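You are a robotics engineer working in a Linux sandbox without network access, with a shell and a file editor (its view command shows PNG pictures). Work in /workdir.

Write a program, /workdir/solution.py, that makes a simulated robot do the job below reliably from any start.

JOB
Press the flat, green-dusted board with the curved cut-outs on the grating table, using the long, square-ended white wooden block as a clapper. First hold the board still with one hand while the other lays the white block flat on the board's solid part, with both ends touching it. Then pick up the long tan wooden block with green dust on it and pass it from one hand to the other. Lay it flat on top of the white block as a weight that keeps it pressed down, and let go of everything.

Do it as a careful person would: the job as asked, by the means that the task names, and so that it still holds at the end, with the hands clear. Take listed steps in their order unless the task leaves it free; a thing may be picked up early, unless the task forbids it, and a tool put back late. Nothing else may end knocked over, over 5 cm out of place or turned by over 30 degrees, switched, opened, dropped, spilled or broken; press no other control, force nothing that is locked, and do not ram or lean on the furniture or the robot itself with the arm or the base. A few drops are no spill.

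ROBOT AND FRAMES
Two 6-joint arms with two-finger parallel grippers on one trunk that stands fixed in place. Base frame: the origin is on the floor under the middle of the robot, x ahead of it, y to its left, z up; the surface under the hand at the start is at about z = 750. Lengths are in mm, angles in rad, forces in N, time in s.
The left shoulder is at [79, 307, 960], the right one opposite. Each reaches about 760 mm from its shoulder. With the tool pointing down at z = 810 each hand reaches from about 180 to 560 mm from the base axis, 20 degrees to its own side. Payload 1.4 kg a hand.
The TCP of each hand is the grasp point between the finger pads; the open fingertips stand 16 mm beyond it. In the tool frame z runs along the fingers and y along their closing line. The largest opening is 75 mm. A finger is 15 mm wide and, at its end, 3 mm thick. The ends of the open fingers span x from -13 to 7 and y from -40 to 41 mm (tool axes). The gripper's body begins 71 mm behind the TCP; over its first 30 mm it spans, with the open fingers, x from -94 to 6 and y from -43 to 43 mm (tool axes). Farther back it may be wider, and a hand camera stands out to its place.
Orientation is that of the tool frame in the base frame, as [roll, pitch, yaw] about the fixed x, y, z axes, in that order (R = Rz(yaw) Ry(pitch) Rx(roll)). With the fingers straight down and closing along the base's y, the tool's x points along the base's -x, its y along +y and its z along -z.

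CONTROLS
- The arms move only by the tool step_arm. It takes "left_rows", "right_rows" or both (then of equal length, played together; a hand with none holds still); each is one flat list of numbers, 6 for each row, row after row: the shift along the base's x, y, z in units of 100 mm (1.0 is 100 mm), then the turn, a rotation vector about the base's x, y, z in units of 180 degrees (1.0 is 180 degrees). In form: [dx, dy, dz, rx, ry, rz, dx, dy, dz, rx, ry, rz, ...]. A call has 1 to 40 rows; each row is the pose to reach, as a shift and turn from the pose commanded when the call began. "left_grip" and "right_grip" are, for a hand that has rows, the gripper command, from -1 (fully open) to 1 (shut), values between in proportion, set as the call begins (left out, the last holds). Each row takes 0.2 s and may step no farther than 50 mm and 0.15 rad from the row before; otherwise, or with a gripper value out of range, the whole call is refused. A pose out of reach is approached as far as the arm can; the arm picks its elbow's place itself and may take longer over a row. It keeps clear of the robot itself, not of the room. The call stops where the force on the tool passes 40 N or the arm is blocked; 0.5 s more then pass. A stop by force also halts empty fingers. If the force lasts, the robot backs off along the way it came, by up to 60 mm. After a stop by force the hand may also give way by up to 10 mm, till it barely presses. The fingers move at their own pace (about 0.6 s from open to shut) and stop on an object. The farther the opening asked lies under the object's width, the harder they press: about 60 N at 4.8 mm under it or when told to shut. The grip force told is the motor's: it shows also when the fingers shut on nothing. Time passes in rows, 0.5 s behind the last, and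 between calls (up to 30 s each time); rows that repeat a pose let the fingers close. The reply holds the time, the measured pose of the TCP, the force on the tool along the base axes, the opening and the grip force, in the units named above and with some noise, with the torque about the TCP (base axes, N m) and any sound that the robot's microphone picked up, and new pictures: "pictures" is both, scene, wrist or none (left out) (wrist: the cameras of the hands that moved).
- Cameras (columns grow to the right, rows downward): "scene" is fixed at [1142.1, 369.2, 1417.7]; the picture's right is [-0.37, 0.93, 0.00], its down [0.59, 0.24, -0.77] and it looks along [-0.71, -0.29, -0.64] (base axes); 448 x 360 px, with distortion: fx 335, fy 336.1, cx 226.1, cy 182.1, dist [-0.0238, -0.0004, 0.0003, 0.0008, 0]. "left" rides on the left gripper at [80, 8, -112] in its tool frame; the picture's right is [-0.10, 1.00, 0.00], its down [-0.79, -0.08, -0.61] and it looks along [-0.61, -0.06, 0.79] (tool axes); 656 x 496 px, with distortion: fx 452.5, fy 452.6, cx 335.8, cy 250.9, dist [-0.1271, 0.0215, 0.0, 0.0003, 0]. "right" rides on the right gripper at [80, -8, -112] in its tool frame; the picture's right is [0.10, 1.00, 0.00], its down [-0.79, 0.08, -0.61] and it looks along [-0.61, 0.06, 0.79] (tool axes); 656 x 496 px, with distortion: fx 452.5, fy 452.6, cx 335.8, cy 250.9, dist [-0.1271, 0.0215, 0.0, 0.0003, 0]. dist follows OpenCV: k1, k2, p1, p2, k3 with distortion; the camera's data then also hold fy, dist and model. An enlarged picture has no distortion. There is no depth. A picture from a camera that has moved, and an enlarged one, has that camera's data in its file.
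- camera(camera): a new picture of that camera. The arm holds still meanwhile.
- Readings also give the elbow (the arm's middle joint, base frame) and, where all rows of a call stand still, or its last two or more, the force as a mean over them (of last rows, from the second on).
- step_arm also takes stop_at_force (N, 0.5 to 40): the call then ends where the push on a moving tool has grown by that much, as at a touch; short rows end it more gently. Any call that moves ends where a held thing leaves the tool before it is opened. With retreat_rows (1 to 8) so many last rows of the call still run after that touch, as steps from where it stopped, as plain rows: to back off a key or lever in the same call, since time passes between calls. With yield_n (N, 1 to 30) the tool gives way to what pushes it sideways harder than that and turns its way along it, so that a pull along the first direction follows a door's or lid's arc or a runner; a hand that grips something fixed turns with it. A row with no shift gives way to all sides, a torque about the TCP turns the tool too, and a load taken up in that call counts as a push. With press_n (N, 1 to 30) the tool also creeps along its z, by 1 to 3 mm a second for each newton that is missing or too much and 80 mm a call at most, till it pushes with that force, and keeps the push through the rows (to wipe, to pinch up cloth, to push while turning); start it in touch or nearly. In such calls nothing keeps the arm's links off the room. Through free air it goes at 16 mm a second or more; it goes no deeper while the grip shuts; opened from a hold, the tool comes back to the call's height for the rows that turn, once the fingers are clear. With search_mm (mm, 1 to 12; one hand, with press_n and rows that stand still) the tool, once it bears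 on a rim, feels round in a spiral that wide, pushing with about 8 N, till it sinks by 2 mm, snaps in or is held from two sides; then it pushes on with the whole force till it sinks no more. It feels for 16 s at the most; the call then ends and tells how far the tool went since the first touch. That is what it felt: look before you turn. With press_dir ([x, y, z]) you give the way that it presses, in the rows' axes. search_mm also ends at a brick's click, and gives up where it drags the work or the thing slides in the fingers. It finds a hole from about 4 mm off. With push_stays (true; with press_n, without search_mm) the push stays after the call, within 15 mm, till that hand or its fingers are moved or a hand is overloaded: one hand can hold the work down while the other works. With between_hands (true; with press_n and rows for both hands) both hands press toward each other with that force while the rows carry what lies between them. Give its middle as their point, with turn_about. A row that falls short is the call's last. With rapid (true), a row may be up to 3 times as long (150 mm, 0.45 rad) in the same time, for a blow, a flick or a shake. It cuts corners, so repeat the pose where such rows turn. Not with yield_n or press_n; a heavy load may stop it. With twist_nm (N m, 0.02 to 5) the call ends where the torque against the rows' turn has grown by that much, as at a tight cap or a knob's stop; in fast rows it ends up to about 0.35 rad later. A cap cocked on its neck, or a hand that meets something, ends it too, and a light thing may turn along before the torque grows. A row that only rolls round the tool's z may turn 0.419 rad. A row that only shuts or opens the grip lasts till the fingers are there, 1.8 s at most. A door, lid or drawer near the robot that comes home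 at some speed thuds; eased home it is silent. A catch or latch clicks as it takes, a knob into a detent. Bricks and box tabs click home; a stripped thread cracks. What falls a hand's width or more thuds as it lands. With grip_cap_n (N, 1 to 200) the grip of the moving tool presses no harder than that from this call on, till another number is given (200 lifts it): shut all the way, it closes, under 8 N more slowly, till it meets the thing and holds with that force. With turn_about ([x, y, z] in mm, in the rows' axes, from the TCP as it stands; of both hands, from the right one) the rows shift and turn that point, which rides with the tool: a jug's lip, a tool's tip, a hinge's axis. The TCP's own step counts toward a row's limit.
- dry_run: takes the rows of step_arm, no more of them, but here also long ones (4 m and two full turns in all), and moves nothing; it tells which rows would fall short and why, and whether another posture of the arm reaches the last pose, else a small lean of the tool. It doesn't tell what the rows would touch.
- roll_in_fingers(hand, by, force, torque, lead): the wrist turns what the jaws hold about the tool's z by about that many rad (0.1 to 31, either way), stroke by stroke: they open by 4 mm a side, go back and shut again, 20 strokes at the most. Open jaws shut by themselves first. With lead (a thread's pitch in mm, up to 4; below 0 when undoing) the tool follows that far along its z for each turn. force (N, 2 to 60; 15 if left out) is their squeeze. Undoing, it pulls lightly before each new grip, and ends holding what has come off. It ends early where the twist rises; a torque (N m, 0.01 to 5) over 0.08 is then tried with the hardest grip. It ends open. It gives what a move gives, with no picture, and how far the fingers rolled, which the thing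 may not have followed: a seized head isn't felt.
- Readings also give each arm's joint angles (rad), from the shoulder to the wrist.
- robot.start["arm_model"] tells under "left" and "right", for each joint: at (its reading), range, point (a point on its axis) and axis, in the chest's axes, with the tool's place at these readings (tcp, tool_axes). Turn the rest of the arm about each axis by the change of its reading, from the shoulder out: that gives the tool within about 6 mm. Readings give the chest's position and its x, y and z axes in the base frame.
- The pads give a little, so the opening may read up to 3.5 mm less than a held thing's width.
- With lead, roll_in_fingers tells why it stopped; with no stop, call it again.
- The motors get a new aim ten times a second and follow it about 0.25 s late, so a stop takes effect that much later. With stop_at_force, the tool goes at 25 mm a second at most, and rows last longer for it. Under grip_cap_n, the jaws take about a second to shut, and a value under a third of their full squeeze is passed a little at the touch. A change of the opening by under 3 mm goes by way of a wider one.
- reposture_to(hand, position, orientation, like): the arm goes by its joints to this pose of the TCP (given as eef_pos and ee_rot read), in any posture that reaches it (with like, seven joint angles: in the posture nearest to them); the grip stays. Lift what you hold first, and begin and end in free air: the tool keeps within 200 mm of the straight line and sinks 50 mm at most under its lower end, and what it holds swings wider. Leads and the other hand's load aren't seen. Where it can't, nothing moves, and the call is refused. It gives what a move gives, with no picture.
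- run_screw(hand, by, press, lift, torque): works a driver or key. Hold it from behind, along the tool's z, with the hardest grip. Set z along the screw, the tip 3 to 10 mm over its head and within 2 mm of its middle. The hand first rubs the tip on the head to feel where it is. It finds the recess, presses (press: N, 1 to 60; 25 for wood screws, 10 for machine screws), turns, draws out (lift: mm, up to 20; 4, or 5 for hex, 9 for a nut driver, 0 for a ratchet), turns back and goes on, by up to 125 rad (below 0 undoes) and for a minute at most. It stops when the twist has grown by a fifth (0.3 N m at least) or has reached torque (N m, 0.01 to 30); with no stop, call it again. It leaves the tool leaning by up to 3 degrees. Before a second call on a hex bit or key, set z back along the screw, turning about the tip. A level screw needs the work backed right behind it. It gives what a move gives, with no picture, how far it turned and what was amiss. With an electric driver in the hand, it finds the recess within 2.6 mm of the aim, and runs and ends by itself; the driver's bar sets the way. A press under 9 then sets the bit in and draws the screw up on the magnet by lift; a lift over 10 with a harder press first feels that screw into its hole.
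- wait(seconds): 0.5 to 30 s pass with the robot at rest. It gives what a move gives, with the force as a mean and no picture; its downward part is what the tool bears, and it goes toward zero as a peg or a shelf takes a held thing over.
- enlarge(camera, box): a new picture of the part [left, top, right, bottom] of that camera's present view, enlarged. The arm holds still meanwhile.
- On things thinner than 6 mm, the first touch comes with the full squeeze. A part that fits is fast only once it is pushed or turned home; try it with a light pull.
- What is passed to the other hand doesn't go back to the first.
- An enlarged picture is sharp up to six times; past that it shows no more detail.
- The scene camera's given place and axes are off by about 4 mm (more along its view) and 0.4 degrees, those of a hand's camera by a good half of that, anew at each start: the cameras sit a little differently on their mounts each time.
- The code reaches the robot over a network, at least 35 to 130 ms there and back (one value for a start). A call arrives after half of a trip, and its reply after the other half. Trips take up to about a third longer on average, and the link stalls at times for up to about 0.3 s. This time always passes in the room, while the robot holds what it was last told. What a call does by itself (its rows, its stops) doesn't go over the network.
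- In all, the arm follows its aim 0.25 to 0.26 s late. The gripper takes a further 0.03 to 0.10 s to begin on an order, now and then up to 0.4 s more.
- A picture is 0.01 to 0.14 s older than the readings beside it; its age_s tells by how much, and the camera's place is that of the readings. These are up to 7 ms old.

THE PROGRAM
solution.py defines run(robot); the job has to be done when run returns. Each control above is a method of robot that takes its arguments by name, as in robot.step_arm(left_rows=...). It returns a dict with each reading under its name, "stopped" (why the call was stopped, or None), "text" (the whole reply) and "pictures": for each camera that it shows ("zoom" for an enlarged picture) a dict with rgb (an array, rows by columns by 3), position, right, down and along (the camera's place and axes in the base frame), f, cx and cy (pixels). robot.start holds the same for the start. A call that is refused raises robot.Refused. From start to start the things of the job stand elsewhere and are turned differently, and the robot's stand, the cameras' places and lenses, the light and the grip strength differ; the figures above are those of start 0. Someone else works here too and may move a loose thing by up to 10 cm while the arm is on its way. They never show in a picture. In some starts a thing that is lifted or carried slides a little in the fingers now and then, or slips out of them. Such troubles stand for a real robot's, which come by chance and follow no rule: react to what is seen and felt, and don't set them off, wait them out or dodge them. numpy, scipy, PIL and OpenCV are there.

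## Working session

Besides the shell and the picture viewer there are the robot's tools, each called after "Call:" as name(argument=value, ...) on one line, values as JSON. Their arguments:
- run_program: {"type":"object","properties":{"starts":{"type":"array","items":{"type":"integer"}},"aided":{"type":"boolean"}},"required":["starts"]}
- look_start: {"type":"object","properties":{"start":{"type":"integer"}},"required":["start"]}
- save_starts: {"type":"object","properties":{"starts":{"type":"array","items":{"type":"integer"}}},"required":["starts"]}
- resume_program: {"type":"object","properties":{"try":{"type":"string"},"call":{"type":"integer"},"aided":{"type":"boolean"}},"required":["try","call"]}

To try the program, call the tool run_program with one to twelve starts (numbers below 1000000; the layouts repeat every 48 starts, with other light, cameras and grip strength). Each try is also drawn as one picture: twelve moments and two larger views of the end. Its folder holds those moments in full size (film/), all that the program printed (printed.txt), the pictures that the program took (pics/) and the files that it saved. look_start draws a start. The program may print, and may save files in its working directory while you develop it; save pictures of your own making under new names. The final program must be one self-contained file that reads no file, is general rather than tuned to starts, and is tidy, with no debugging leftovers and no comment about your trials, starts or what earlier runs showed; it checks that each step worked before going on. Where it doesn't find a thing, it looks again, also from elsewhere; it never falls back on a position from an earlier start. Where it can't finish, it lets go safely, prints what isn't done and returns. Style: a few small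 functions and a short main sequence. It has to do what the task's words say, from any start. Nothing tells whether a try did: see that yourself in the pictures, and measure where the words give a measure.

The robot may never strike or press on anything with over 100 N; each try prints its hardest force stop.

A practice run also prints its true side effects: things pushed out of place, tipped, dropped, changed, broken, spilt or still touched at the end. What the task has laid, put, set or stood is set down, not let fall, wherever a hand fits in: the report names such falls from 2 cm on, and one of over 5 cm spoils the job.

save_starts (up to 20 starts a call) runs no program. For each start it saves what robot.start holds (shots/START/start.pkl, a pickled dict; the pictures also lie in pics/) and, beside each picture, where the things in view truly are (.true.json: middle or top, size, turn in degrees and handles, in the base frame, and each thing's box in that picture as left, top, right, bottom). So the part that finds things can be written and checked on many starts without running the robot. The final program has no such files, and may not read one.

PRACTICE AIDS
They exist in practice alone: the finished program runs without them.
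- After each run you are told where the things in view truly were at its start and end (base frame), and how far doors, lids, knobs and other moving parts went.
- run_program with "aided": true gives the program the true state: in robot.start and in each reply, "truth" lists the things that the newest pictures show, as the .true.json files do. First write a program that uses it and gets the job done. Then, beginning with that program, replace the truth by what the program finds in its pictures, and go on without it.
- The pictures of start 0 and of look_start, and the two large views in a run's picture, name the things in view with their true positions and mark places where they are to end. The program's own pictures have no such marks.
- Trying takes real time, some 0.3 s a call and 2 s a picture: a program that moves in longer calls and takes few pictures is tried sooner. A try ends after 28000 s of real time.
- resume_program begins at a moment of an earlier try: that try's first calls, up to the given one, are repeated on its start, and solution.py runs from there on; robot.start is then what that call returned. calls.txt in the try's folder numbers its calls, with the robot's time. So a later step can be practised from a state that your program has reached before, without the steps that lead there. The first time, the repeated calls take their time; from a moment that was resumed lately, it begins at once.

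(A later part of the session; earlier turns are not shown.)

```bash
cd /workdir/dev; ls; wc -l core.py vision.py; cat core.py
```

```text
a.png
aided1.py
b.png
b3.pkl
build.py
common.py
core.py
core_b.py
core_c4.py
core_c5.py
core_c6.py
core_draft.py
core_old.py
ev.py
final_c5.py
g2.py
g3.py
grid.py
holds.pkl
kin.py
lib_explore.py
o1.txt
o2.txt
offs.sh
patch.py
pics.py
pk.sh
re.pkl
scenes0.png
scenes1.png
scenes2.png
scenes3.png
sh2.py
sh3.py
sheet.py
stats.py
t10.py
t11.py
t2.py
t3.py
t4.py
t5.py
t6.py
t7.py
t8.py
t9.py
t_110.py
t_110b.py
t_al.py
t_b2.py
t_b3.py
t_body.py
t_droop.py
t_hold.py
t_hold2.py
t_hold3.py
t_lens.py
t_m2.py
t_mask.py
t_mv.py
t_plate.py
t_re.py
t_re2.py
t_scene.py
t_tilt.py
t_tilt2.py
t_tilt3.py
t_tilt4.py
t_wb.py
t_wb2.py
t_wb3.py
top.png
tr.sh
truths.txt
vis.py
vision.py
vision0.py
vision_a.py
vision_b.py
vision_c4.py
vision_c5.py
vision_c6.py
wb.pkl
  475 core.py
  206 vision.py
  681 total
"""Lay the white block on the held board, then pass the dusty block between the hands and stack it on top.

Poses are 4x4 matrices in the base frame (mm). A block's x axis runs along it, its z axis up.
A hand's z axis runs from the TCP back along the fingers, its x axis away from its camera.
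"""
from itertools import islice, product

import cv2
import numpy as np
from numpy.linalg import inv, norm
from scipy.spatial.transform import Rotation

TABLE = 750.0
CARRY_HEIGHT = 885.0
SLAB = np.array([(x, y, 860) for x in (176, 40) for y in (-240, 240)])  # the grey top between the arms' feet


class Trouble(Exception):
    """A step did not work."""


def frame(x=0.0, y=0.0, z=0.0, heading=0.0, pitch=0.0, roll=0.0):
    """A pose from a place and angles in degrees."""
    pose = np.eye(4)
    pose[:3, :3] = Rotation.from_euler("ZYX", [heading, pitch, roll], degrees=True).as_matrix()
    pose[:3, 3] = x, y, z
    return pose


def parts(pose):
    """x, y, z, heading, pitch and roll of a pose."""
    return np.r_[pose[:3, 3], Rotation.from_matrix(pose[:3, :3]).as_euler("ZYX", degrees=True)]


def raised(pose, by):
    return frame(z=by) @ pose


def apart(one, other):
    """How far apart two poses of a thing are, seen from above, 100 mm to either side of its middle."""
    return max(norm((one - other)[:2] @ (x, 0, 0, 1)) for x in (-100, 100))


def aligned(pose, heading):
    """The same block, described from the end that makes it point nearest to this heading."""
    return pose if np.cos(np.radians(parts(pose)[3] - heading)) > 0 else pose @ frame(heading=180)

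#VISION

# ---------------------------------------------------------------- moving

# Corners of the gripper's body and of one finger, in the hand's frame.
BODY = [(x, y, z) for x in (-6, 94) for y in (-60, 60) for z in (61, 100)]
FINGER = np.array([(-7, 0, -16), (13, 4, -16), (-12, 0, 65), (-12, 23, 65), (90, 0, 71), (90, 23, 71)])


class Hand:
    """One arm, with the block it holds (load), that block's pose in it (grasp) and its readings' error (tilt)."""

    def __init__(self, robot, side, readings):
        self.robot, self.side, self.readings = robot, side, readings
        self.sign = 1 if side == "left" else -1
        self.tilt = np.eye(3)
        self.load, self.grasp, self.has_held, self.balks = None, None, set(), 0

    def read(self, name):
        return self.readings[f"{self.side}_{name}"]

    @property
    def pose(self):
        pose = frame(*self.read("eef_pos"))
        pose[:3, :3] = self.tilt @ Rotation.from_euler("xyz", self.read("ee_rot")).as_matrix() @ np.diag([-1, 1, -1])
        return pose

    def outward(self, pose):
        """Heading from the arm's foot to a pose."""
        return np.degrees(np.arctan2(pose[1, 3] - 300 * self.sign, pose[0, 3] - 60))

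    def rows(self, goals, stride, swing):
        """step_arm rows through these poses, each of at most stride mm and swing degrees."""
        here, rows = self.pose, []
        last = parts(here)
        for goal in map(parts, goals):
            way = goal - last
            count = int(max(norm(way[:3]) / stride, norm(way[3:]) / swing)) + 1
            for share in np.arange(1, count + 1) / count:
                pose = frame(*(last + share * way))
                turn = Rotation.from_matrix(pose[:3, :3] @ here[:3, :3].T).as_rotvec()
                rows.append(np.r_[(pose - here)[:3, 3] / 100, self.tilt.T @ turn / np.pi])
            last = goal
        return np.array(rows)

    def step(self, rows, **options):
        reply = self.robot.step_arm(**{f"{self.side}_rows": np.ravel(rows).tolist()}, **options)
        self.readings.update(reply)
        if self.load and not self.gripping():
            raise Trouble(f"the {self.load.name} is not in the {self.side} hand")
        return reply["stopped"]

    def reaches(self, *goals):
        rows = self.rows(goals, 40, 8)
        return "every row is in reach" in self.robot.dry_run(**{f"{self.side}_rows": rows.ravel().tolist()})["text"]

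    def move(self, *goals, stride=35):
        rows = self.rows(goals, stride, 7)
        stopped = self.step(rows[:40])
        if stopped:
            raise Trouble(f"the {self.side} hand was stopped: {stopped}")
        if len(rows) > 40:
            self.move(goals[-1], stride=stride)

    def settle(self, goal):
        """Go gently to a pose near by, and take out what the soft joints leave over."""
        for _ in range(4):
            self.step(self.rows([goal], 10, 4)[:40], stop_at_force=20)
            off = parts(inv(goal) @ self.pose)
            if norm(off[:3]) < 3 and norm(off[3:]) < 1.5:
                return
        if norm(off[:3]) > 10:
            self.balks += 1
            raise Trouble(f"the {self.side} hand does not get to its place")

    def bear_down(self, force, **options):
        """Creep down until the fingertips or their load rest on something."""
        for _ in range(10):
            height = self.pose[2, 3]
            self.step(np.zeros((10, 6)), press_n=force, press_dir=[0, 0, -1], **options)
            if height - self.pose[2, 3] < 2.5:
                return
        raise Trouble(f"the {self.side} hand meets nothing below it")

    def fingers(self, command):
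        self.step(np.zeros(6), **{f"{self.side}_grip": command})

    def release(self):
        self.load = None
        self.fingers(-1)

    def gripping(self):
        return 38 < self.read("grip_width") < 57 and self.read("gripper_force") > 10

    def look(self):
        """A picture from this hand; the grating in it shows how the hand is truly turned."""
        picture = dict(self.robot.camera(camera=self.side)["pictures"][self.side])
        pose, half = self.pose, self.read("grip_width") / 2
        pose[:3, :3] = self.tilt.T @ pose[:3, :3]
        fingers = [silhouette(picture, pose, (FINGER + (0, half, 0)) * (1, s, 1)) for s in (1, -1)]
        picture.update(cast=colour_cast(picture, fingers), hidden=[silhouette(picture, pose, BODY), *fingers])
        if self.load:
            picture["hidden"].append(silhouette(picture, pose @ self.grasp, self.load.corners * 1.05))
        tilt = grating_tilt(picture)
        if tilt is not None:
            self.tilt = tilt
        for axis in ("right", "down", "along"):
            picture[axis] = self.tilt @ picture[axis]
        picture["position"] = pose[:3, 3] + self.tilt @ (picture["position"] - pose[:3, 3])
        return picture

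    def take(self, block, pose):
        """Shut the fingers on a block, which they centre and square up."""
        along, _, up, _, pitch, _ = parts(inv(self.pose) @ pose)
        self.load, self.grasp = block, frame(along, 0, up, pitch=pitch)
        block.last_seen = None
        self.fingers(1)
        self.has_held.add(block)
        self.balks = 0

    def check_load(self):
        """The held block's pose. At a steep lean only its end is in view, so a small turn is tried first."""
        picture = self.look()
        along, _, up, _, pitch, _ = parts(self.grasp)
        guess = self.pose @ frame(along, 0, up, pitch=pitch)
        picture["hidden"] = picture["hidden"][:1]
        turned, slid = (4, 5, 0, 2, 32, 2), (20, 5, 22, 2, 32, 2)
        for spread in [slid] if pitch < 36 else [turned, slid]:
            seen = find(0.35, picture, self.load, guess, spread, (inv(guess) @ self.pose)[:3, 3])
            if seen is not None and abs(parts(inv(guess) @ seen)[4]) < 8:
                break
        if seen is not None:
            self.grasp = inv(self.pose) @ seen
        print('      grasp', parts(inv(self.grasp)).round(1))  # DEV
        return self.pose @ self.grasp

    def carry(self, place, stride=25):
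        self.move(place @ inv(self.grasp), stride=stride)

    def lift(self):
        x, y, _, heading, *_ = parts(self.pose @ self.grasp)
        self.carry(frame(x, y, CARRY_HEIGHT + 10, heading), stride=20)

    def put_down(self):
        self.bear_down(4)
        self.park()

    def park(self):
        """Let go, draw back along the fingers, then go up and aside."""
        self.load = None
        if 3 < self.read("grip_width") < 72:
            self.release()
        back = self.pose @ frame(z=np.clip(950 - self.pose[2, 3], 0, 70))
        self.move(back, raised(back, max(900 - back[2, 3], 0)), stride=20)
        self.move(frame(320, 380 * self.sign, 990))


# ---------------------------------------------------------------- the job

STRIP = frame(-65, 122, (BOARD.height + WHITE.height) / 2, -6)  # the white block on the board's solid long side
ON_TOP = frame(z=(WHITE.height + DUSTY.height) / 2)
HOLD_SPOT = frame(-205, -100, BOARD.height / 2)
HANDOVER = frame(370, -90, CARRY_HEIGHT, 90)
WAITING = frame(-20, -25, 80)  # a carried block, from the place where it is to lie
TOLERANCE = np.array([13, 6, 1, 3, 1, 1])  # of a laid block, in the order of parts()

# Ways to hold a block, best first: the hand, then the arguments of grip_on().
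GRIPS = [("left", 30, 45), ("left", 22, 45), ("right", 28, 60), ("right", 21, 63), ("right", 8, 74), ("right", 0, 76),
         ("right", 8, 60), ("right", 0, 60), ("left", 40, 45), ("left", 10, 45), ("right", 0, 52)]
GRIPS += [("right", 0, 66, roll) for roll in (8, -8, 13, -13)]


def grip_on(lean, offset, roll=0):
    """The hand's pose on a block: behind the middle and leaning back, which leaves room for the other hand."""
    return frame(-offset, 0, 4 + abs(roll) / 2, pitch=-lean, roll=roll)


def overhang(lean):
    """How far a leaning gripper stands out ahead of its TCP."""
    return 94 * np.cos(np.radians(lean)) - 48 * np.sin(np.radians(lean))


def scene_picture(robot, around=None):
    """A new picture from the scene camera, or a close-up around a pose."""
    view = robot.start["pictures"]["scene"]
    if around is None:
        picture = robot.camera(camera="scene")["pictures"]["scene"]
    else:
        size, half = view["rgb"].shape[1::-1], np.array([90, 72])
        middle = np.ravel(pixels(view, camera_axes(view) @ (around[:3, 3:] - view["position"][:, None])))
        middle = np.clip(middle, half, size - half).astype(int)
        picture = robot.enlarge(camera="scene", box=np.r_[middle - half, middle + half].tolist())["pictures"]["zoom"]
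    return dict(picture, cast=colour_cast(view, [silhouette(view, frame(), SLAB)]))


def lookouts(hands):
    """Pictures of the table from above, taken by these hands."""
    for hand in hands:
        for y, heading in ((380, 0), (140, -10)):
            hand.move(frame(290, y * hand.sign, 1000, heading * hand.sign))
            yield hand.look()
        hand.park()


def locate(left, right, thing):
    """Where a thing was last seen; if it is lost, the scene camera and the hands' cameras search in turn."""
    if thing.last_seen is None:
        if thing.misses % 2:
            pictures = lookouts(hand for hand in (left, right) if not hand.load)
        else:
            pictures = [scene_picture(left.robot)]
        score, pose = max((fit(picture, thing, *thing.area) for picture in pictures), key=lambda found: found[0])
        thing.note(pose if score > 0.15 else None)
    return thing.last_seen


def confirm(hand, thing, expected, within=25):
    """A thing's pose as the hand sees it once the arm has stopped swaying; it has to be near the expected one."""
    hand.readings.update(hand.robot.wait(seconds=1))
    thing.note(find(0.28, hand.look(), thing, expected, thing.leeway))
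    if apart(thing.last_seen, expected) > within:
        raise Trouble(f"the {thing.name} is not where it was expected")
    return thing.last_seen


def grips_in_reach(hands, pose):
    """Best first: a hand that reaches the block, the block's pose from the end to hold it by, and the grip on it."""
    for margin, (side, *style) in product((18, 0), GRIPS):
        for hand in (hand for hand in hands if hand.side == side):
            near_end, grip = aligned(pose, hand.outward(pose)), grip_on(*style)
            for end in (near_end, near_end @ frame(heading=180)):
                if hand.reaches(raised(end @ grip, 110), frame(-margin, 0, -10) @ end @ grip):
                    yield hand, end, grip


def check_hold(hand):
    """A block that has swung down in the fingers is lowered about its low end, to be picked up afresh."""
    x, y, _, heading, pitch, _ = parts(hand.check_load() @ frame(90))
    if pitch > 18:
        hand.carry(frame(x, y, TABLE + 48, heading) @ frame(-115), stride=10)
        hand.put_down()
        raise Trouble(f"the block swung down in the {hand.side} hand")


def pick(hands, block, pose):
    """Come down on the block, looking again at each stage in case it is moved, and lift it."""
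    failed_grips = sum(hand.balks for hand in hands)
    options = list(islice(grips_in_reach(hands, pose), failed_grips + 1))
    if not options:
        block.note(None, "is out of reach")
    hand, pose, grip = options[-1]
    print(block.name, hand.side, parts(pose @ grip).round())  # DEV
    hand.release()
    hand.move(raised(pose @ grip, 110))
    pose = confirm(hand, block, pose, within=40)
    hand.move(raised(pose @ grip, 65))
    for height in (48, 0):
        pose = confirm(hand, block, pose)
        hand.settle(raised(pose @ grip, height))
    hand.take(block, pose)
    hand.lift()
    check_hold(hand)


def pass_over(right, left):
    """The right hand holds its block out across the robot, and the left takes it from the other end."""
    block = right.load
    left.release()
    for _ in range(2):
        right.carry(HANDOVER)
        check_hold(right)
    along, _, _, _, pitch, _ = parts(inv(right.grasp))
    taken = along + overhang(-pitch) + 10
    lean = next((lean for lean in (30, 34, 38) if taken + overhang(lean) < 76), 42)
    grip = grip_on(lean, np.clip(taken + overhang(lean), 45, 90))
    pose = aligned(right.pose @ right.grasp, -90)
    for back, up in ((60, 45), (35, 20)):
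        left.move(pose @ frame(-back, 0, up) @ grip)
        pose = find(0.35, left.look(), block, pose, (35, 25, 20, 8, 12, 3))
        if pose is None or not right.gripping():
            raise Trouble(f"the left hand does not see the {block.name} in the right hand")
    left.settle(pose @ grip)
    left.take(block, pose)
    right.park()
    left.lift()
    check_hold(left)


def fetch(left, right, block, hands):
    """Get a block into the left hand, the one that reaches the board's solid side."""
    if not (left.load or right.load):
        pick([left] if block in left.has_held else hands, block, locate(left, right, block))
    if right.load:
        pass_over(right, left)


def hold_board(hand, board):
    """Press the shut fingertips on the board's near corner, and keep them there."""
    def touch():
        spot = board @ HOLD_SPOT
        return frame(*spot[:3, 3], hand.outward(spot), -25) @ frame(z=16)

    hand.fingers(1)
    hand.move(raised(touch(), 150) @ frame(pitch=10))
    board = confirm(hand, BOARD, board, within=40)
    hand.move(raised(touch(), 55))
    board = confirm(hand, BOARD, board, within=35)
    hand.settle(raised(touch(), 20))
    hand.bear_down(10, push_stays=True)
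    board = confirm(hand, BOARD, board, within=35)
    print('      off board', (hand.pose - touch())[:3, 3].round())  # DEV
    if np.any(abs(hand.pose - touch())[:3, 3] > (30, 30, 12)):
        raise Trouble("the fingertips did not come to rest on the board")


def sight(robot, thing, guess, within):
    """A thing's pose in a close-up from the scene camera; height and tilt, which that cannot tell, stay as guessed."""
    pose = find(0.2, scene_picture(robot, guess), thing, guess, (within, within, 0, 10, 0, 0))
    if pose is None:
        thing.note(None, "is not where the scene camera should show it")
    return pose


def survey(left, right, thing, above_table):
    """The scene camera's view of a thing to lay a block on."""
    x, y, _, heading, *_ = parts(aligned(locate(left, right, thing), 0))
    return sight(left.robot, thing, frame(x, y, TABLE + above_table + thing.height / 2, heading), 55)


def lies_right(robot, block, place, slack):
    """Whether a block lies in its place, and the shift from it to that place."""
    shift = inv(sight(robot, block, place, 25)) @ place
    print('      off', block.name, parts(inv(shift)).round(1))  # DEV
    return np.all(abs(parts(shift)) < slack * TOLERANCE), shift


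def take_aim(hand, place):
    """Hover over a place that the scene camera has seen, and find out where the hand's own readings put it."""
    aim = place
    for height, within in ((45, 45), (20, 25)):
        hand.carry(raised(aim, height), stride=20)
        held = hand.check_load()
        aim = held @ inv(sight(hand.robot, hand.load, place @ inv(aim) @ held, within)) @ place
        print('      off', hand.load.name, parts(inv(aim) @ held).round(1))  # DEV
    return aim


def set_down(hand, place):
    """Lower the held block until it rests, and let go only when it is seen to lie flat in its place."""
    hand.check_load()
    block, aim = hand.load, take_aim(hand, place)
    for slack in (1, 1.2, 1.4, 1.5):
        hand.settle(aim @ frame(-6, 0, 10) @ inv(hand.grasp))
        hand.bear_down(4)
        x, y, z, heading, pitch, _ = parts(hand.check_load())
        in_place, shift = lies_right(hand.robot, block, place, slack)
        aim = frame(x, y, z, heading) @ shift
        if in_place and abs(pitch) < 4.5 * slack:
            break
        hand.carry(frame(x, y, z + 35, heading, pitch), stride=15)
        hand.carry(raised(aim, 25), stride=15)
        hand.check_load()
    else:
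        raise Trouble(f"the {block.name} does not come to rest in its place")
    block.last_seen = block.laid_at = place
    hand.release()
    hand.move(raised(hand.pose, 80), stride=15)
    if not lies_right(hand.robot, block, place, 1.8)[0]:
        raise Trouble(f"the {block.name} did not stay in its place")


def lay_clapper(left, right):
    """lay the white block on the board while the board is held"""
    board = locate(left, right, BOARD)
    fetch(left, right, WHITE, (left, right))
    left.carry(survey(left, right, BOARD, 0) @ STRIP @ WAITING)
    hold_board(right, board)
    set_down(left, survey(left, right, BOARD, 0) @ STRIP)


def lay_weight(left, right):
    """pass the dusty block between the hands and lay it on the white block"""
    fetch(left, right, DUSTY, (right,))
    left.carry(aligned(HANDOVER, -90))
    clapper = survey(left, right, WHITE, BOARD.height)
    if apart(clapper, WHITE.laid_at) > 35:
        raise Trouble("the white block no longer lies where it was laid")
    left.carry(clapper @ ON_TOP @ WAITING)
    set_down(left, clapper @ ON_TOP)


def make_room(left, right):
    """Park the empty hands, and lift what a hand still holds."""
    for hand in sorted((right, left), key=Hand.gripping):
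        if hand.load and hand.gripping():
            hand.lift()
        else:
            hand.park()


def let_go(left, right):
    """set down what is still held and draw both hands clear"""
    for hand in (hand for hand in (left, right) if hand.load):
        hand.put_down()


def persist(step, left, right):
    """Run a step from a clear start, again and again until its checks pass; tells whether they did."""
    for _ in range(14):
        try:
            make_room(left, right)
            step(left, right)
            return True
        except (Trouble, left.robot.Refused) as trouble:
            print(f"Trouble: {trouble}.")
    return False


def run(robot):
    readings = dict(robot.start)
    left, right = Hand(robot, "left", readings), Hand(robot, "right", readings)
    to_do = [lay_clapper, lay_weight]
    while to_do and persist(to_do[0], left, right):
        to_do.pop(0)
    if not persist(let_go, left, right):
        to_do.append(let_go)
    for step in to_do:
        print(f"Not done: {step.__doc__}.")
```

```bash
cd /workdir/dev; cat vision.py; cat build.py
```

```text
# ---------------------------------------------------------------- seeing

def ramp(value, zero, one):
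    return np.clip((value - zero) / (one - zero), 0, 1)


def tints(rgb, blur):
    """Warmth (red over blue), greenness and brightness of the blurred picture."""
    red, green, blue = cv2.split(np.log(cv2.GaussianBlur(rgb.astype(np.float32), (0, 0), blur) + 6))
    return red - blue, 2 * green - red - blue, np.exp((red + green + blue) / 3)


def colour_cast(picture, outlines):
    """The warmth that a camera lends to the robot's own grey parts, which lie within these outlines."""
    inside = cv2.fillPoly(np.zeros(picture["rgb"].shape[:2], np.uint8), outlines, 1) > 0
    return float(np.median(tints(picture["rgb"], 2)[0][inside])) if inside.any() else 0.0


def colour_masks(picture, scale):
    """How well each pixel fits each kind of surface; scale is in pixels per mm."""
    warm, green, light = tints(picture["rgb"], 0.7)
    mean_warm, mean_green, _ = tints(picture["rgb"], max(2 * scale, 0.7))
    warm, mean_warm = np.array([warm, mean_warm]) - picture["cast"] * ramp(light, 260, 210)
    lit = 0.5 * ramp(light, 30, 60) + 0.5 * ramp(light, 60, 130)
    white = lit * ramp(green, 0.18, 0.09) * ramp(warm, 0.4, 0.22) * ramp(warm, -0.25, -0.13)
    bar = np.ones((2 * int(3 * scale) + 1,) * 2, np.uint8)
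    return {
        "wood": ramp(warm, 0.08, 0.3) * ramp(light, 12, 24),
        "white": cv2.morphologyEx(white, cv2.MORPH_OPEN, bar),
        "dusty": lit * ramp(mean_green, 0.04, 0.12) * ramp(mean_warm, -0.24, -0.08) * ramp(mean_warm, 0.6, 0.3),
        "green": ramp(light, 40, 80) * ramp(green, 0.1, 0.2) * ramp(warm, 0.15, -0.05),
    }


class Thing:
    """An upright prism, kept as points round each face with the edge's direction and the face's normal.

    area is the guess and spread (see fit) of a full search, leeway the spread of a search near a known pose.
    """

    def __init__(self, name, outline, height, top_colour, side_colours, area, leeway):
        self.name, self.height, self.area, self.leeway = name, height, area, leeway
        self.last_seen, self.laid_at, self.misses = None, None, 0
        top = np.c_[outline, np.full(len(outline), height / 2)]
        low = top - [0, 0, height]
        faces = [(top, top_colour)]
        faces += [(np.array([top[i - 1], low[i - 1], low[i], top[i]]), c) for i, c in enumerate(side_colours)]
        self.corners, self.rims = np.r_[top, low], {}
        spacing = norm(top - np.roll(top, 1, 0), axis=1).sum() / 160
        for face, colour in faces:
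            normal = np.cross(face, np.roll(face, -1, 0)).sum(0)
            for a, b in zip(face, np.roll(face, -1, 0)):
                count = int(norm(b - a) / spacing) + 1
                self.rims.setdefault(colour, []).extend(
                    (a + (b - a) * (i + 0.5) / count, (b - a) / norm(b - a), normal) for i in range(count))
        self.rims = {colour: np.array(rim, np.float32) for colour, rim in self.rims.items()}

    def note(self, pose, fault="is not to be seen"):
        """Keep where the thing is seen; None means that it has to be searched for."""
        self.last_seen = pose
        if pose is None:
            self.misses += 1
            raise Trouble(f"the {self.name} {fault}")


def rectangle(length, width):
    return np.array([(1, 1), (-1, 1), (-1, -1), (1, -1)]) * (length / 2, width / 2)


BOARD_OUTLINE = [(-286, -122), (-135, -145), (-172, -90), (-190, -50), (-176, 45), (-152, 110), (-77, 42), (-38, -48),
                 (-37, -95), (-46, -172), (62, -170), (8, -122), (-16, -70), (-19, -10), (-8, 40), (15, 78), (55, 97),
                 (110, 88), (160, 52), (194, 8), (206, -25), (242, 10), (268, 55), (286, 112), (-262, 168)]
BOARD = Thing("board", BOARD_OUTLINE, 22, "green", ["wood"] * 25,
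              (frame(620, 80, TABLE + 11), (220, 220, 0, 30, 0, 0)), (110, 110, 30, 20, 0, 0))
WHITE = Thing("white block", rectangle(235, 50), 48, "white", ["wood", "white"] * 2,
              (frame(450, -170, TABLE + 24), (250, 480, 0, 100, 0, 0)), (110, 110, 30, 40, 0, 0))
DUSTY = Thing("dusty block", rectangle(228, 50), 45, "dusty", ["wood"] * 4,
              (frame(450, -170, TABLE + 22.5), (250, 480, 0, 100, 0, 0)), (110, 110, 30, 40, 0, 0))


def camera_axes(picture):
    return np.array([picture["right"], picture["down"], picture["along"]])


def pixels(picture, points):
    """Columns and rows of points given in the camera's axes, with x, y and z along the second last index."""
    depth = np.where(points[..., 2, :] > 15, points[..., 2, :], np.nan)
    x, y = points[..., 0, :] / depth, points[..., 1, :] / depth
    k1, k2 = map(float, picture.get("dist", (0, 0))[:2])
    square = x * x + y * y
    bend = 1 + square * (k1 + k2 * square)
    return picture["f"] * bend * x + picture["cx"], picture.get("fy", picture["f"]) * bend * y + picture["cy"]


def contrast(picture, mask, rim, turns, centres, reach):
    """For many poses: the mask reach mm inside each rim point less the mask as far outside (NaN where out of
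    sight), and the rim's length in the picture there."""
    axes = camera_axes(picture)
    turns, centres = (axes @ turns).astype(np.float32), ((centres - picture["position"]) @ axes.T).astype(np.float32)
    facing = -np.einsum("nij,ni->nj", turns, centres) @ rim[:, 2].T > (rim[:, 0] * rim[:, 2]).sum(1)
    points = turns @ rim[:, 0].T + centres[..., None]
    ahead, _, above = SLAB[0] - picture["position"]
    past_slab = axes @ (max(-above, 0), 0, ahead) @ points > 0
    u, v = pixels(picture, points)
    u_on, v_on = pixels(picture, points + turns @ rim[:, 1].T)
    length = np.hypot(u_on - u, v_on - v) + 1e-6
    gain = np.maximum(reach * picture["f"] / points[:, 2].clip(15), 1.5).astype(np.float32) / length
    du, dv = (v_on - v) * gain, (u - u_on) * gain
    inside, outside = (cv2.remap(mask, np.nan_to_num(u + s * du, nan=-9), np.nan_to_num(v + s * dv, nan=-9),
                                 cv2.INTER_LINEAR, borderValue=np.nan) for s in (1, -1))
    return np.where(facing & past_slab, inside - outside, np.nan), length


def contrasts(picture, masks, thing, turns, centres, reach, every):
    """contrast() over all of a thing's rims."""
    return np.concatenate([contrast(picture, masks[colour], rim[::every], turns, centres, reach)
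                           for colour, rim in thing.rims.items()], axis=2)


def silhouette(picture, pose, corners):
    """The outline, in the picture, of the convex body with these corners."""
    points = np.asarray(corners) @ pose[:3, :3].T + pose[:3, 3] - picture["position"]
    outline = np.column_stack(pixels(picture, camera_axes(picture) @ points.T))
    return cv2.convexHull(np.nan_to_num(outline).clip(-5000, 5000).astype(np.int32))


def clear_view(picture):
    """1 where the picture shows the room, NaN where the gripper or its load is in the way."""
    clear = np.ones(picture["rgb"].shape[:2], np.float32)
    for outline in picture.get("hidden", ()):
        cv2.fillConvexPoly(clear, outline, np.nan)
    return clear


def fit(picture, thing, guess, spread, pivot=(0, 0, 0)):
    """The best score, and its pose, within spread (as in frame) of the guess, turning about a point of the thing.

    A population of poses is bred from coarse to fine; a pose scores where its edges lie on the colours' borders.
    The guess's place along x is kept unless it scores clearly worse, as both ends of a block may be out of sight.
    """
    random, spread = np.random.default_rng(0), np.array(spread, float)
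    scale = picture["f"] / norm(guess[:3, 3] - picture["position"])
    masks, clear = colour_masks(picture, scale), clear_view(picture)
    grain = np.array([1, 0.6, 0.6, 0.5, 0.4, 0.4])
    tries = random.uniform(-1, 1, (int(np.clip(np.prod(1 + spread / grain / 5), 2000, 40000)), 6))
    for blur in (12, 10, 8, 6, 5, 4, 3, 3, 2, 2, 1.5, 1.2, 1, 0.8, 0.8):
        sigma = max(0.4 * blur * scale, 0.6)
        soft = {colour: cv2.GaussianBlur(masks[colour], (0, 0), sigma) * clear for colour in thing.rims}
        scores = []
        for shifts in np.array_split(tries * spread, len(tries) // 4000 + 1):
            turns = guess[:3, :3] @ Rotation.from_euler("ZYX", shifts[:, 3:], degrees=True).as_matrix()
            centres = guess[:3, 3] + (shifts[:, :3] + pivot) @ guess[:3, :3].T - turns @ pivot
            steps, lengths = contrasts(picture, soft, thing, turns, centres, blur, int(blur / 3) + 1)
            scores.append(np.nansum((steps - 0.25) * lengths, 1) / steps.shape[1] / scale)
        tries = tries[np.argsort(0.001 * (tries ** 2).sum(1) - np.concatenate(scores))][:2000]
        distinct = np.unique(np.round(tries * spread / (grain * blur ** 2 / 3)), axis=0, return_index=True)[1]
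        best = tries[np.sort(distinct)[:int(20 * blur) + 20]]
        a, b, c = best[(random.random((3, 800)) ** 2 * len(best)).astype(int)]
        jitter = random.normal(size=a.shape) * random.random((800, 1)) * np.minimum(grain * blur / (spread + 1e-6), 0.3)
        tries = np.r_[best, np.clip(a + 0.5 * (b - c) * random.integers(0, 2, (800, 1)) + jitter, -1, 1)]
    shift = best[0] * spread
    poses = np.array([guess @ frame(*pivot) @ frame(x, *shift[1:]) @ inv(frame(*pivot)) for x in (shift[0], 0)])
    steps, lengths = contrasts(picture, soft, thing, poses[:, :3, :3], poses[:, :3, 3], 3, 1)
    scores = np.nansum(steps * lengths, 1) / np.maximum(np.nansum(0 * steps + lengths, 1), 80 * scale)
    if DBG is not None: DBG.append((scores, poses))  # DEV
    return scores[0], poses[int(scores[1] > scores[0] - 0.02)]


DBG = None  # DEV
def find(least, *search):
    """The fitted pose, or None if its score stays under least."""
    score, pose = fit(*search)
    return pose if score > least else None


def rays(picture, points):
    """Directions, in the base frame, in which these pixels look."""
    lens = np.array([[picture["f"], 0, picture["cx"]], [0, picture["fy"], picture["cy"]], [0, 0, 1]])
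    flat = cv2.undistortPoints(points.astype(float).reshape(-1, 1, 2), lens, np.array(picture["dist"]))[:, 0]
    directions = np.c_[flat, np.ones(len(flat))] @ camera_axes(picture)
    return directions / norm(directions, axis=1, keepdims=True)


def grating_tilt(picture):
    """The small turn that makes the grating's bars run along x and y; None if too few of them are seen."""
    grey = (16 * np.sqrt(cv2.cvtColor(picture["rgb"], cv2.COLOR_RGB2GRAY).astype(float))).astype(np.uint8)
    lines = cv2.createLineSegmentDetector().detect(grey)[0].reshape(-1, 2, 2)
    length = norm(lines[:, 0] - lines[:, 1], axis=1)
    u, v = np.minimum(lines.mean(1).astype(int), np.array(grey.shape[::-1]) - 1).T
    masks = colour_masks(picture, 2)
    clear = cv2.blur(10 * np.isnan(clear_view(picture)) + masks["wood"] + masks["white"], (17, 17))[v, u] < 0.1
    first, last = rays(picture, lines[:, 0]), rays(picture, lines[:, 1])
    keep = clear & (length > 12) & (first[:, 2] < -0.15)
    planes, middles, length = np.cross(first, last)[keep], (first + last)[keep] / 2, length[keep]
    planes /= norm(planes, axis=1, keepdims=True)
    turn, each = np.eye(3), np.arange(len(planes))
    for tolerance in np.radians([6, 5, 4, 3, 3, 2, 2, 1.5, 1, 1, 0.7, 0.7, 0.5, 0.5]):
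        normals, lever = planes @ turn.T, np.sqrt(1 - (middles @ turn.T)[:, :2] ** 2)
        axis = np.argmin(abs(normals[:, :2] / lever), axis=1)
        miss = (normals[:, :2] / lever)[each, axis]
        slope = np.cross(normals, np.eye(3)[axis]) / lever[each, axis, None]
        weights = np.minimum(length, 40) / (1 + (miss / tolerance) ** 2) ** 2
        weighted = slope.T * weights
        turn = Rotation.from_rotvec(-np.linalg.solve(weighted @ slope + np.eye(3), weighted @ miss)).as_matrix() @ turn
    print('      tilt', np.degrees(Rotation.from_matrix(turn).as_rotvec()).round(1), round(weights.sum()))  # DEV
    return turn if weights.sum() > 1000 and np.linalg.eigvalsh(weighted @ slope)[0] > 40 else None
import sys
mode=sys.argv[1]; vis=sys.argv[2] if len(sys.argv)>2 else 'vision.py'
s=open('/workdir/dev/core.py').read().replace('#VISION\n','\n'+open('/workdir/dev/'+vis).read()+'\n')
if mode!='final': s+=open('/workdir/dev/patch.py').read()+'USE_TRUTH=%s\n'%(mode=='truth')
if mode=='final': s=''.join(l for l in s.splitlines(True) if '# DEV' not in l)
open('/workdir/solution.py','w').write(s); compile(s,'s','exec')
```

```bash
cd /workdir/dev; cat tr.sh; cat sh3.py; cat ev.py; cat common.py; cat t_scene.py; cat t_m2.py; cat patch.py; ls /workdir | head -30; ls /workdir/tries 2>/dev/null | tail -15
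```

```text
#!/bin/bash
# tr.sh RUN from to : compact trace
awk '/^      (tilt|score|grasp|fit|off)/{printf " |%s",$0;next}{printf "\n%s",$0}' /workdir/runs/$1/trace.txt | sed -e 's/  */ /g' -e 's/\.0\([] ,]\)/\1/g' -e 's/check_load/chk/g' -e 's/ block//' | awk -v a=${2:-0} -v b=${3:-999} '{if($1+0>0)n=$1+0} n>=a&&n<=b' | cut -c1-${4:-260}
from ev import *
ims=[]
for e in entries(sys.argv[1]):
    if eval(sys.argv[2],dict(t=e['tag'],n=e['n'],th=e['thing'],r=e['run'])):
        ims.append(('%s %d %s %.2f'%(e['run'],e['n'],e['tag'][:12],e['score']),draw(e['picture'],TH[e['thing']],e['got'])))
print(len(ims)); sheet(ims[:30],int(sys.argv[3]) if len(sys.argv)>3 else 4,int(sys.argv[4]) if len(sys.argv)>4 else 420)
import pickle,sys,glob,time,cv2,numpy as np
src=open('/workdir/dev/core.py').read().replace('#VISION\n',open('/workdir/dev/vision.py').read())
exec(src)
from sheet import sheet
TH={t.name:t for t in (WHITE,DUSTY,BOARD)}
def draw(c,thing,pose,im=None,col=(255,0,255)):
    im=c['rgb'].copy() if im is None else im
    rim=np.concatenate(list(thing.rims.values())); P=rim[:,0]@pose[:3,:3].T+pose[:3,3]
    vis=((c['position']-P)*(rim[:,2]@pose[:3,:3].T)).sum(1)>0
    u,v=pixels(c,camera_axes(c)@(P-c['position']).T)
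    for a,b in zip(u[vis],v[vis]):
        if np.isfinite(a) and abs(a)<5000 and abs(b)<5000: cv2.circle(im,(int(round(a)),int(round(b))),2 if im.shape[1]>500 else 0,col,-1)
    return im
def entries(pat):
    for r in sorted(glob.glob('/workdir/runs/'+pat)):
        try: L=pickle.load(open(r+'/log.pkl','rb'))
        except Exception: continue
        n=0
        for e in L:
            if e['kind']=='pic': n=e['n']; rep=e['reply']
            else: e['n']=n; e['run']=r.split('/')[-1].replace('_start','s'); e['reply']=rep; yield e
def f(v): return '['+' '.join('%5.1f'%x for x in v)+']'
if __name__=='__main__':
    ims=[]
    for e in entries(sys.argv[1]):
        if not eval(sys.argv[2],dict(t=e['tag'],n=e['n'],th=e['thing'],r=e['run'])): continue
        th=TH[e['thing']]; t0=time.time(); seen=0; sc,pose=fit(e['picture'],th,e['guess'],e['spread']); t=e['truth']; p=parts(pose)
        print(e['run'],e['n'],e['tag'].replace('fetch/','')[:22].ljust(22),th.name[:5],'err',f(np.r_[p[:3]-t['centre'],(p[3]-t['yaw']+90)%180-90]),'pitch/roll',f(p[4:]),'tilt',t['tilt'],'%.2f %d %.1fs'%(sc,seen,time.time()-t0))
        ims.append(('%s %d %.2f'%(e['run'],e['n'],sc),draw(e['picture'],th,pose)))
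    sheet(ims[:30],6,300)
import pickle, json, numpy as np, cv2
def load(s):
    return pickle.load(open(f'/workdir/shots/{s}/start.pkl','rb'))
def truth(s):
    d={}
    for c in ('scene','left','right'):
        for t in json.load(open(f'/workdir/shots/{s}/pics/000_{c}.true.json'))['things']:
            d.setdefault(t['name'],t)
    return d
def project(cam,P):
    P=np.asarray(P,float); d=P-cam['position']
    z=d@cam['along']; x=d@cam['right']/z; y=d@cam['down']/z
    k=cam.get('dist',None)
    if k is not None:
        r2=x*x+y*y; g=1+k[0]*r2+k[1]*r2*r2+k[4]*r2**3
        x,y=x*g+2*k[2]*x*y+k[3]*(r2+2*x*x), y*g+k[2]*(r2+2*y*y)+2*k[3]*x*y
    return np.stack([cam['f']*x+cam['cx'],cam.get('fy',cam['f'])*y+cam['cy']],-1)
def topview(cam,z,x0,x1,y0,y1,res=1.0):
    xs=np.arange(x1,x0,-res); ys=np.arange(y1,y0,-res)
    X,Y=np.meshgrid(xs,ys,indexing='ij')
    uv=project(cam,np.stack([X,Y,np.full_like(X,z)],-1)).astype(np.float32)
    return cv2.remap(cam['rgb'],uv[...,0],uv[...,1],cv2.INTER_CUBIC)
import os; os.environ['OMP_NUM_THREADS']=os.environ['OPENBLAS_NUM_THREADS']='1'
from ev import *
import ev
from common import load,truth
from multiprocessing import Pool
cv2.setNumThreads(1)
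if len(sys.argv)>1: ev.POWER,ev.COST=eval(sys.argv[1])
def one(s):
    st=load(s); t=truth(s); c=st['pictures']['scene']; out=[]
    for th,n in ((WHITE,'white wooden block'),(DUSTY,'dusty wooden block'),(BOARD,'routed offcut')):
        sc,pose=fit(c,th,*th.area); p=parts(pose)
        e=p[:3]-t[n]['centre']; y=(p[3]-t[n]['yaw']+90)%180-90; bad=np.hypot(*e[:2])>32 or abs(y)>8
        out.append((sc,bad,np.r_[e[:2],y]))
    return out
R=Pool(2).map(one,range(48))
for k in (0,1,2):
    sc=np.array([r[k][0] for r in R]); E=np.array([r[k][2] for r in R if not r[k][1]])
    print('bad',[(s,round(float(r[k][0]),2)) for s,r in enumerate(R) if r[k][1]],'true',np.sort(sc)[[0,1,2,5,24]].round(2),E.mean(0).round(1),E.std(0).round(1),abs(E).max(0).round(1))
from ev import *
ims=[]
for e in entries(sys.argv[1]):
    if eval(sys.argv[2],dict(t=e['tag'],n=e['n'],th=e['thing'],r=e['run'])):
        p=e['picture']; scale=p['f']/norm(e['guess'][:3,3]-p['position'])
        m=colour_masks(p['rgb'],scale)
        ims.append(('%s %d %.2f'%(e['run'],e['n'],e['score']),draw(p,TH[e['thing']],e['got'])))
        ims.append(('R wood G dusty B white',(255*np.dstack([m['wood'],m['dusty'],m['white']])).astype(np.uint8)))
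sheet(ims[:24],4,420)


# ---- development only
import pickle, sys, time, traceback
LOG=[]; TRUTH={}
import builtins
_OUT=open('trace.txt','w')
def print(*a,**k):
    builtins.print(*a,file=_OUT,flush=True)
    if not str(a[0]).startswith((' ','1','2','3','4','5','6','7','8','9')): builtins.print(*a)
KEY={'white block':'white wooden block','dusty block':'dusty wooden block','board':'routed offcut'}
def _stack():
    return '/'.join(f.name for f in traceback.extract_stack() if f.filename==traceback.extract_stack()[-1].filename and f.name not in ('_stack','run','_run','call','find','fit','persist','lay_clapper','lay_weight','sight','fetch','<genexpr>','step','<lambda>'))
def _f(v): return '['+' '.join('%.1f'%x for x in v)+']'
class Spy:
    def __init__(s,r): s._r=r; s.start=r.start; s.Refused=r.Refused; s.n=0
    def __getattr__(s,name):
        def call(**k):
            r=getattr(s._r,name)(**k); s.n+=1
            for t in r.get('truth') or []: TRUTH[t['name']]=dict(t,at=r.get('time_s'))
            if name=='dry_run':
                if 'every row' not in r['text']: print('      dry',r['text'][:160].replace('\n',' '))
                return r
            h='left' if 'left_rows' in k or k.get('camera')=='left' else 'right'
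            if name=='step_arm':
                extra=[x for x in r['text'].split('\n') if not x.startswith(('time_s','left_','right_','chest','stops so far','left joints','right joints'))]
                print('%3d %5.1f %s %s p%s F%s w%.1f %.0f'%(s.n,r['time_s'],_stack(),h[0].upper(),_f(r[h+'_eef_pos']),_f(r[h+'_wrist_force']),r[h+'_grip_width'],r[h+'_gripper_force']),extra or '',('R'+_f(r['right_eef_pos'][2:])+_f(r['right_wrist_force'])) if 'set_down' in _stack() else '')
            if r.get('pictures'): LOG.append(dict(kind='pic',n=s.n,tag=_stack(),reply=r))
            return r
        return call
_fit=fit
def fit(picture,thing,guess,spread,pivot=(0,0,0)):
    t0=time.process_time(); score,got=_fit(picture,thing,guess,spread,pivot); t0=time.process_time()-t0
    t=TRUTH.get(KEY[thing.name]); g=parts(got)
    print('      fit',_stack().split('/')[-2:][0],thing.name,'%.2f'%score,_f(g),('err %s tilt %s'%(_f(np.r_[g[:3]-t['centre'],(g[3]-t['yaw']+90)%180-90]),t['tilt'])) if t else '')
    LOG.append(dict(kind='find',tag=_stack(),thing=thing.name,guess=guess,spread=spread,pivot=pivot,TRUTH=dict(TRUTH),got=got,score=score,truth=t,picture=picture))
    return score,got
_run=run
def run(robot):
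    for t in robot.start.get('truth') or []: TRUTH[t['name']]=dict(t,at=0)
    try: _run(Spy(robot))
    except Exception: traceback.print_exc(file=sys.stdout)
    finally: pickle.dump(LOG,open('log.pkl','wb'))
dev
pics
runs
shots
solution.py
start0
```

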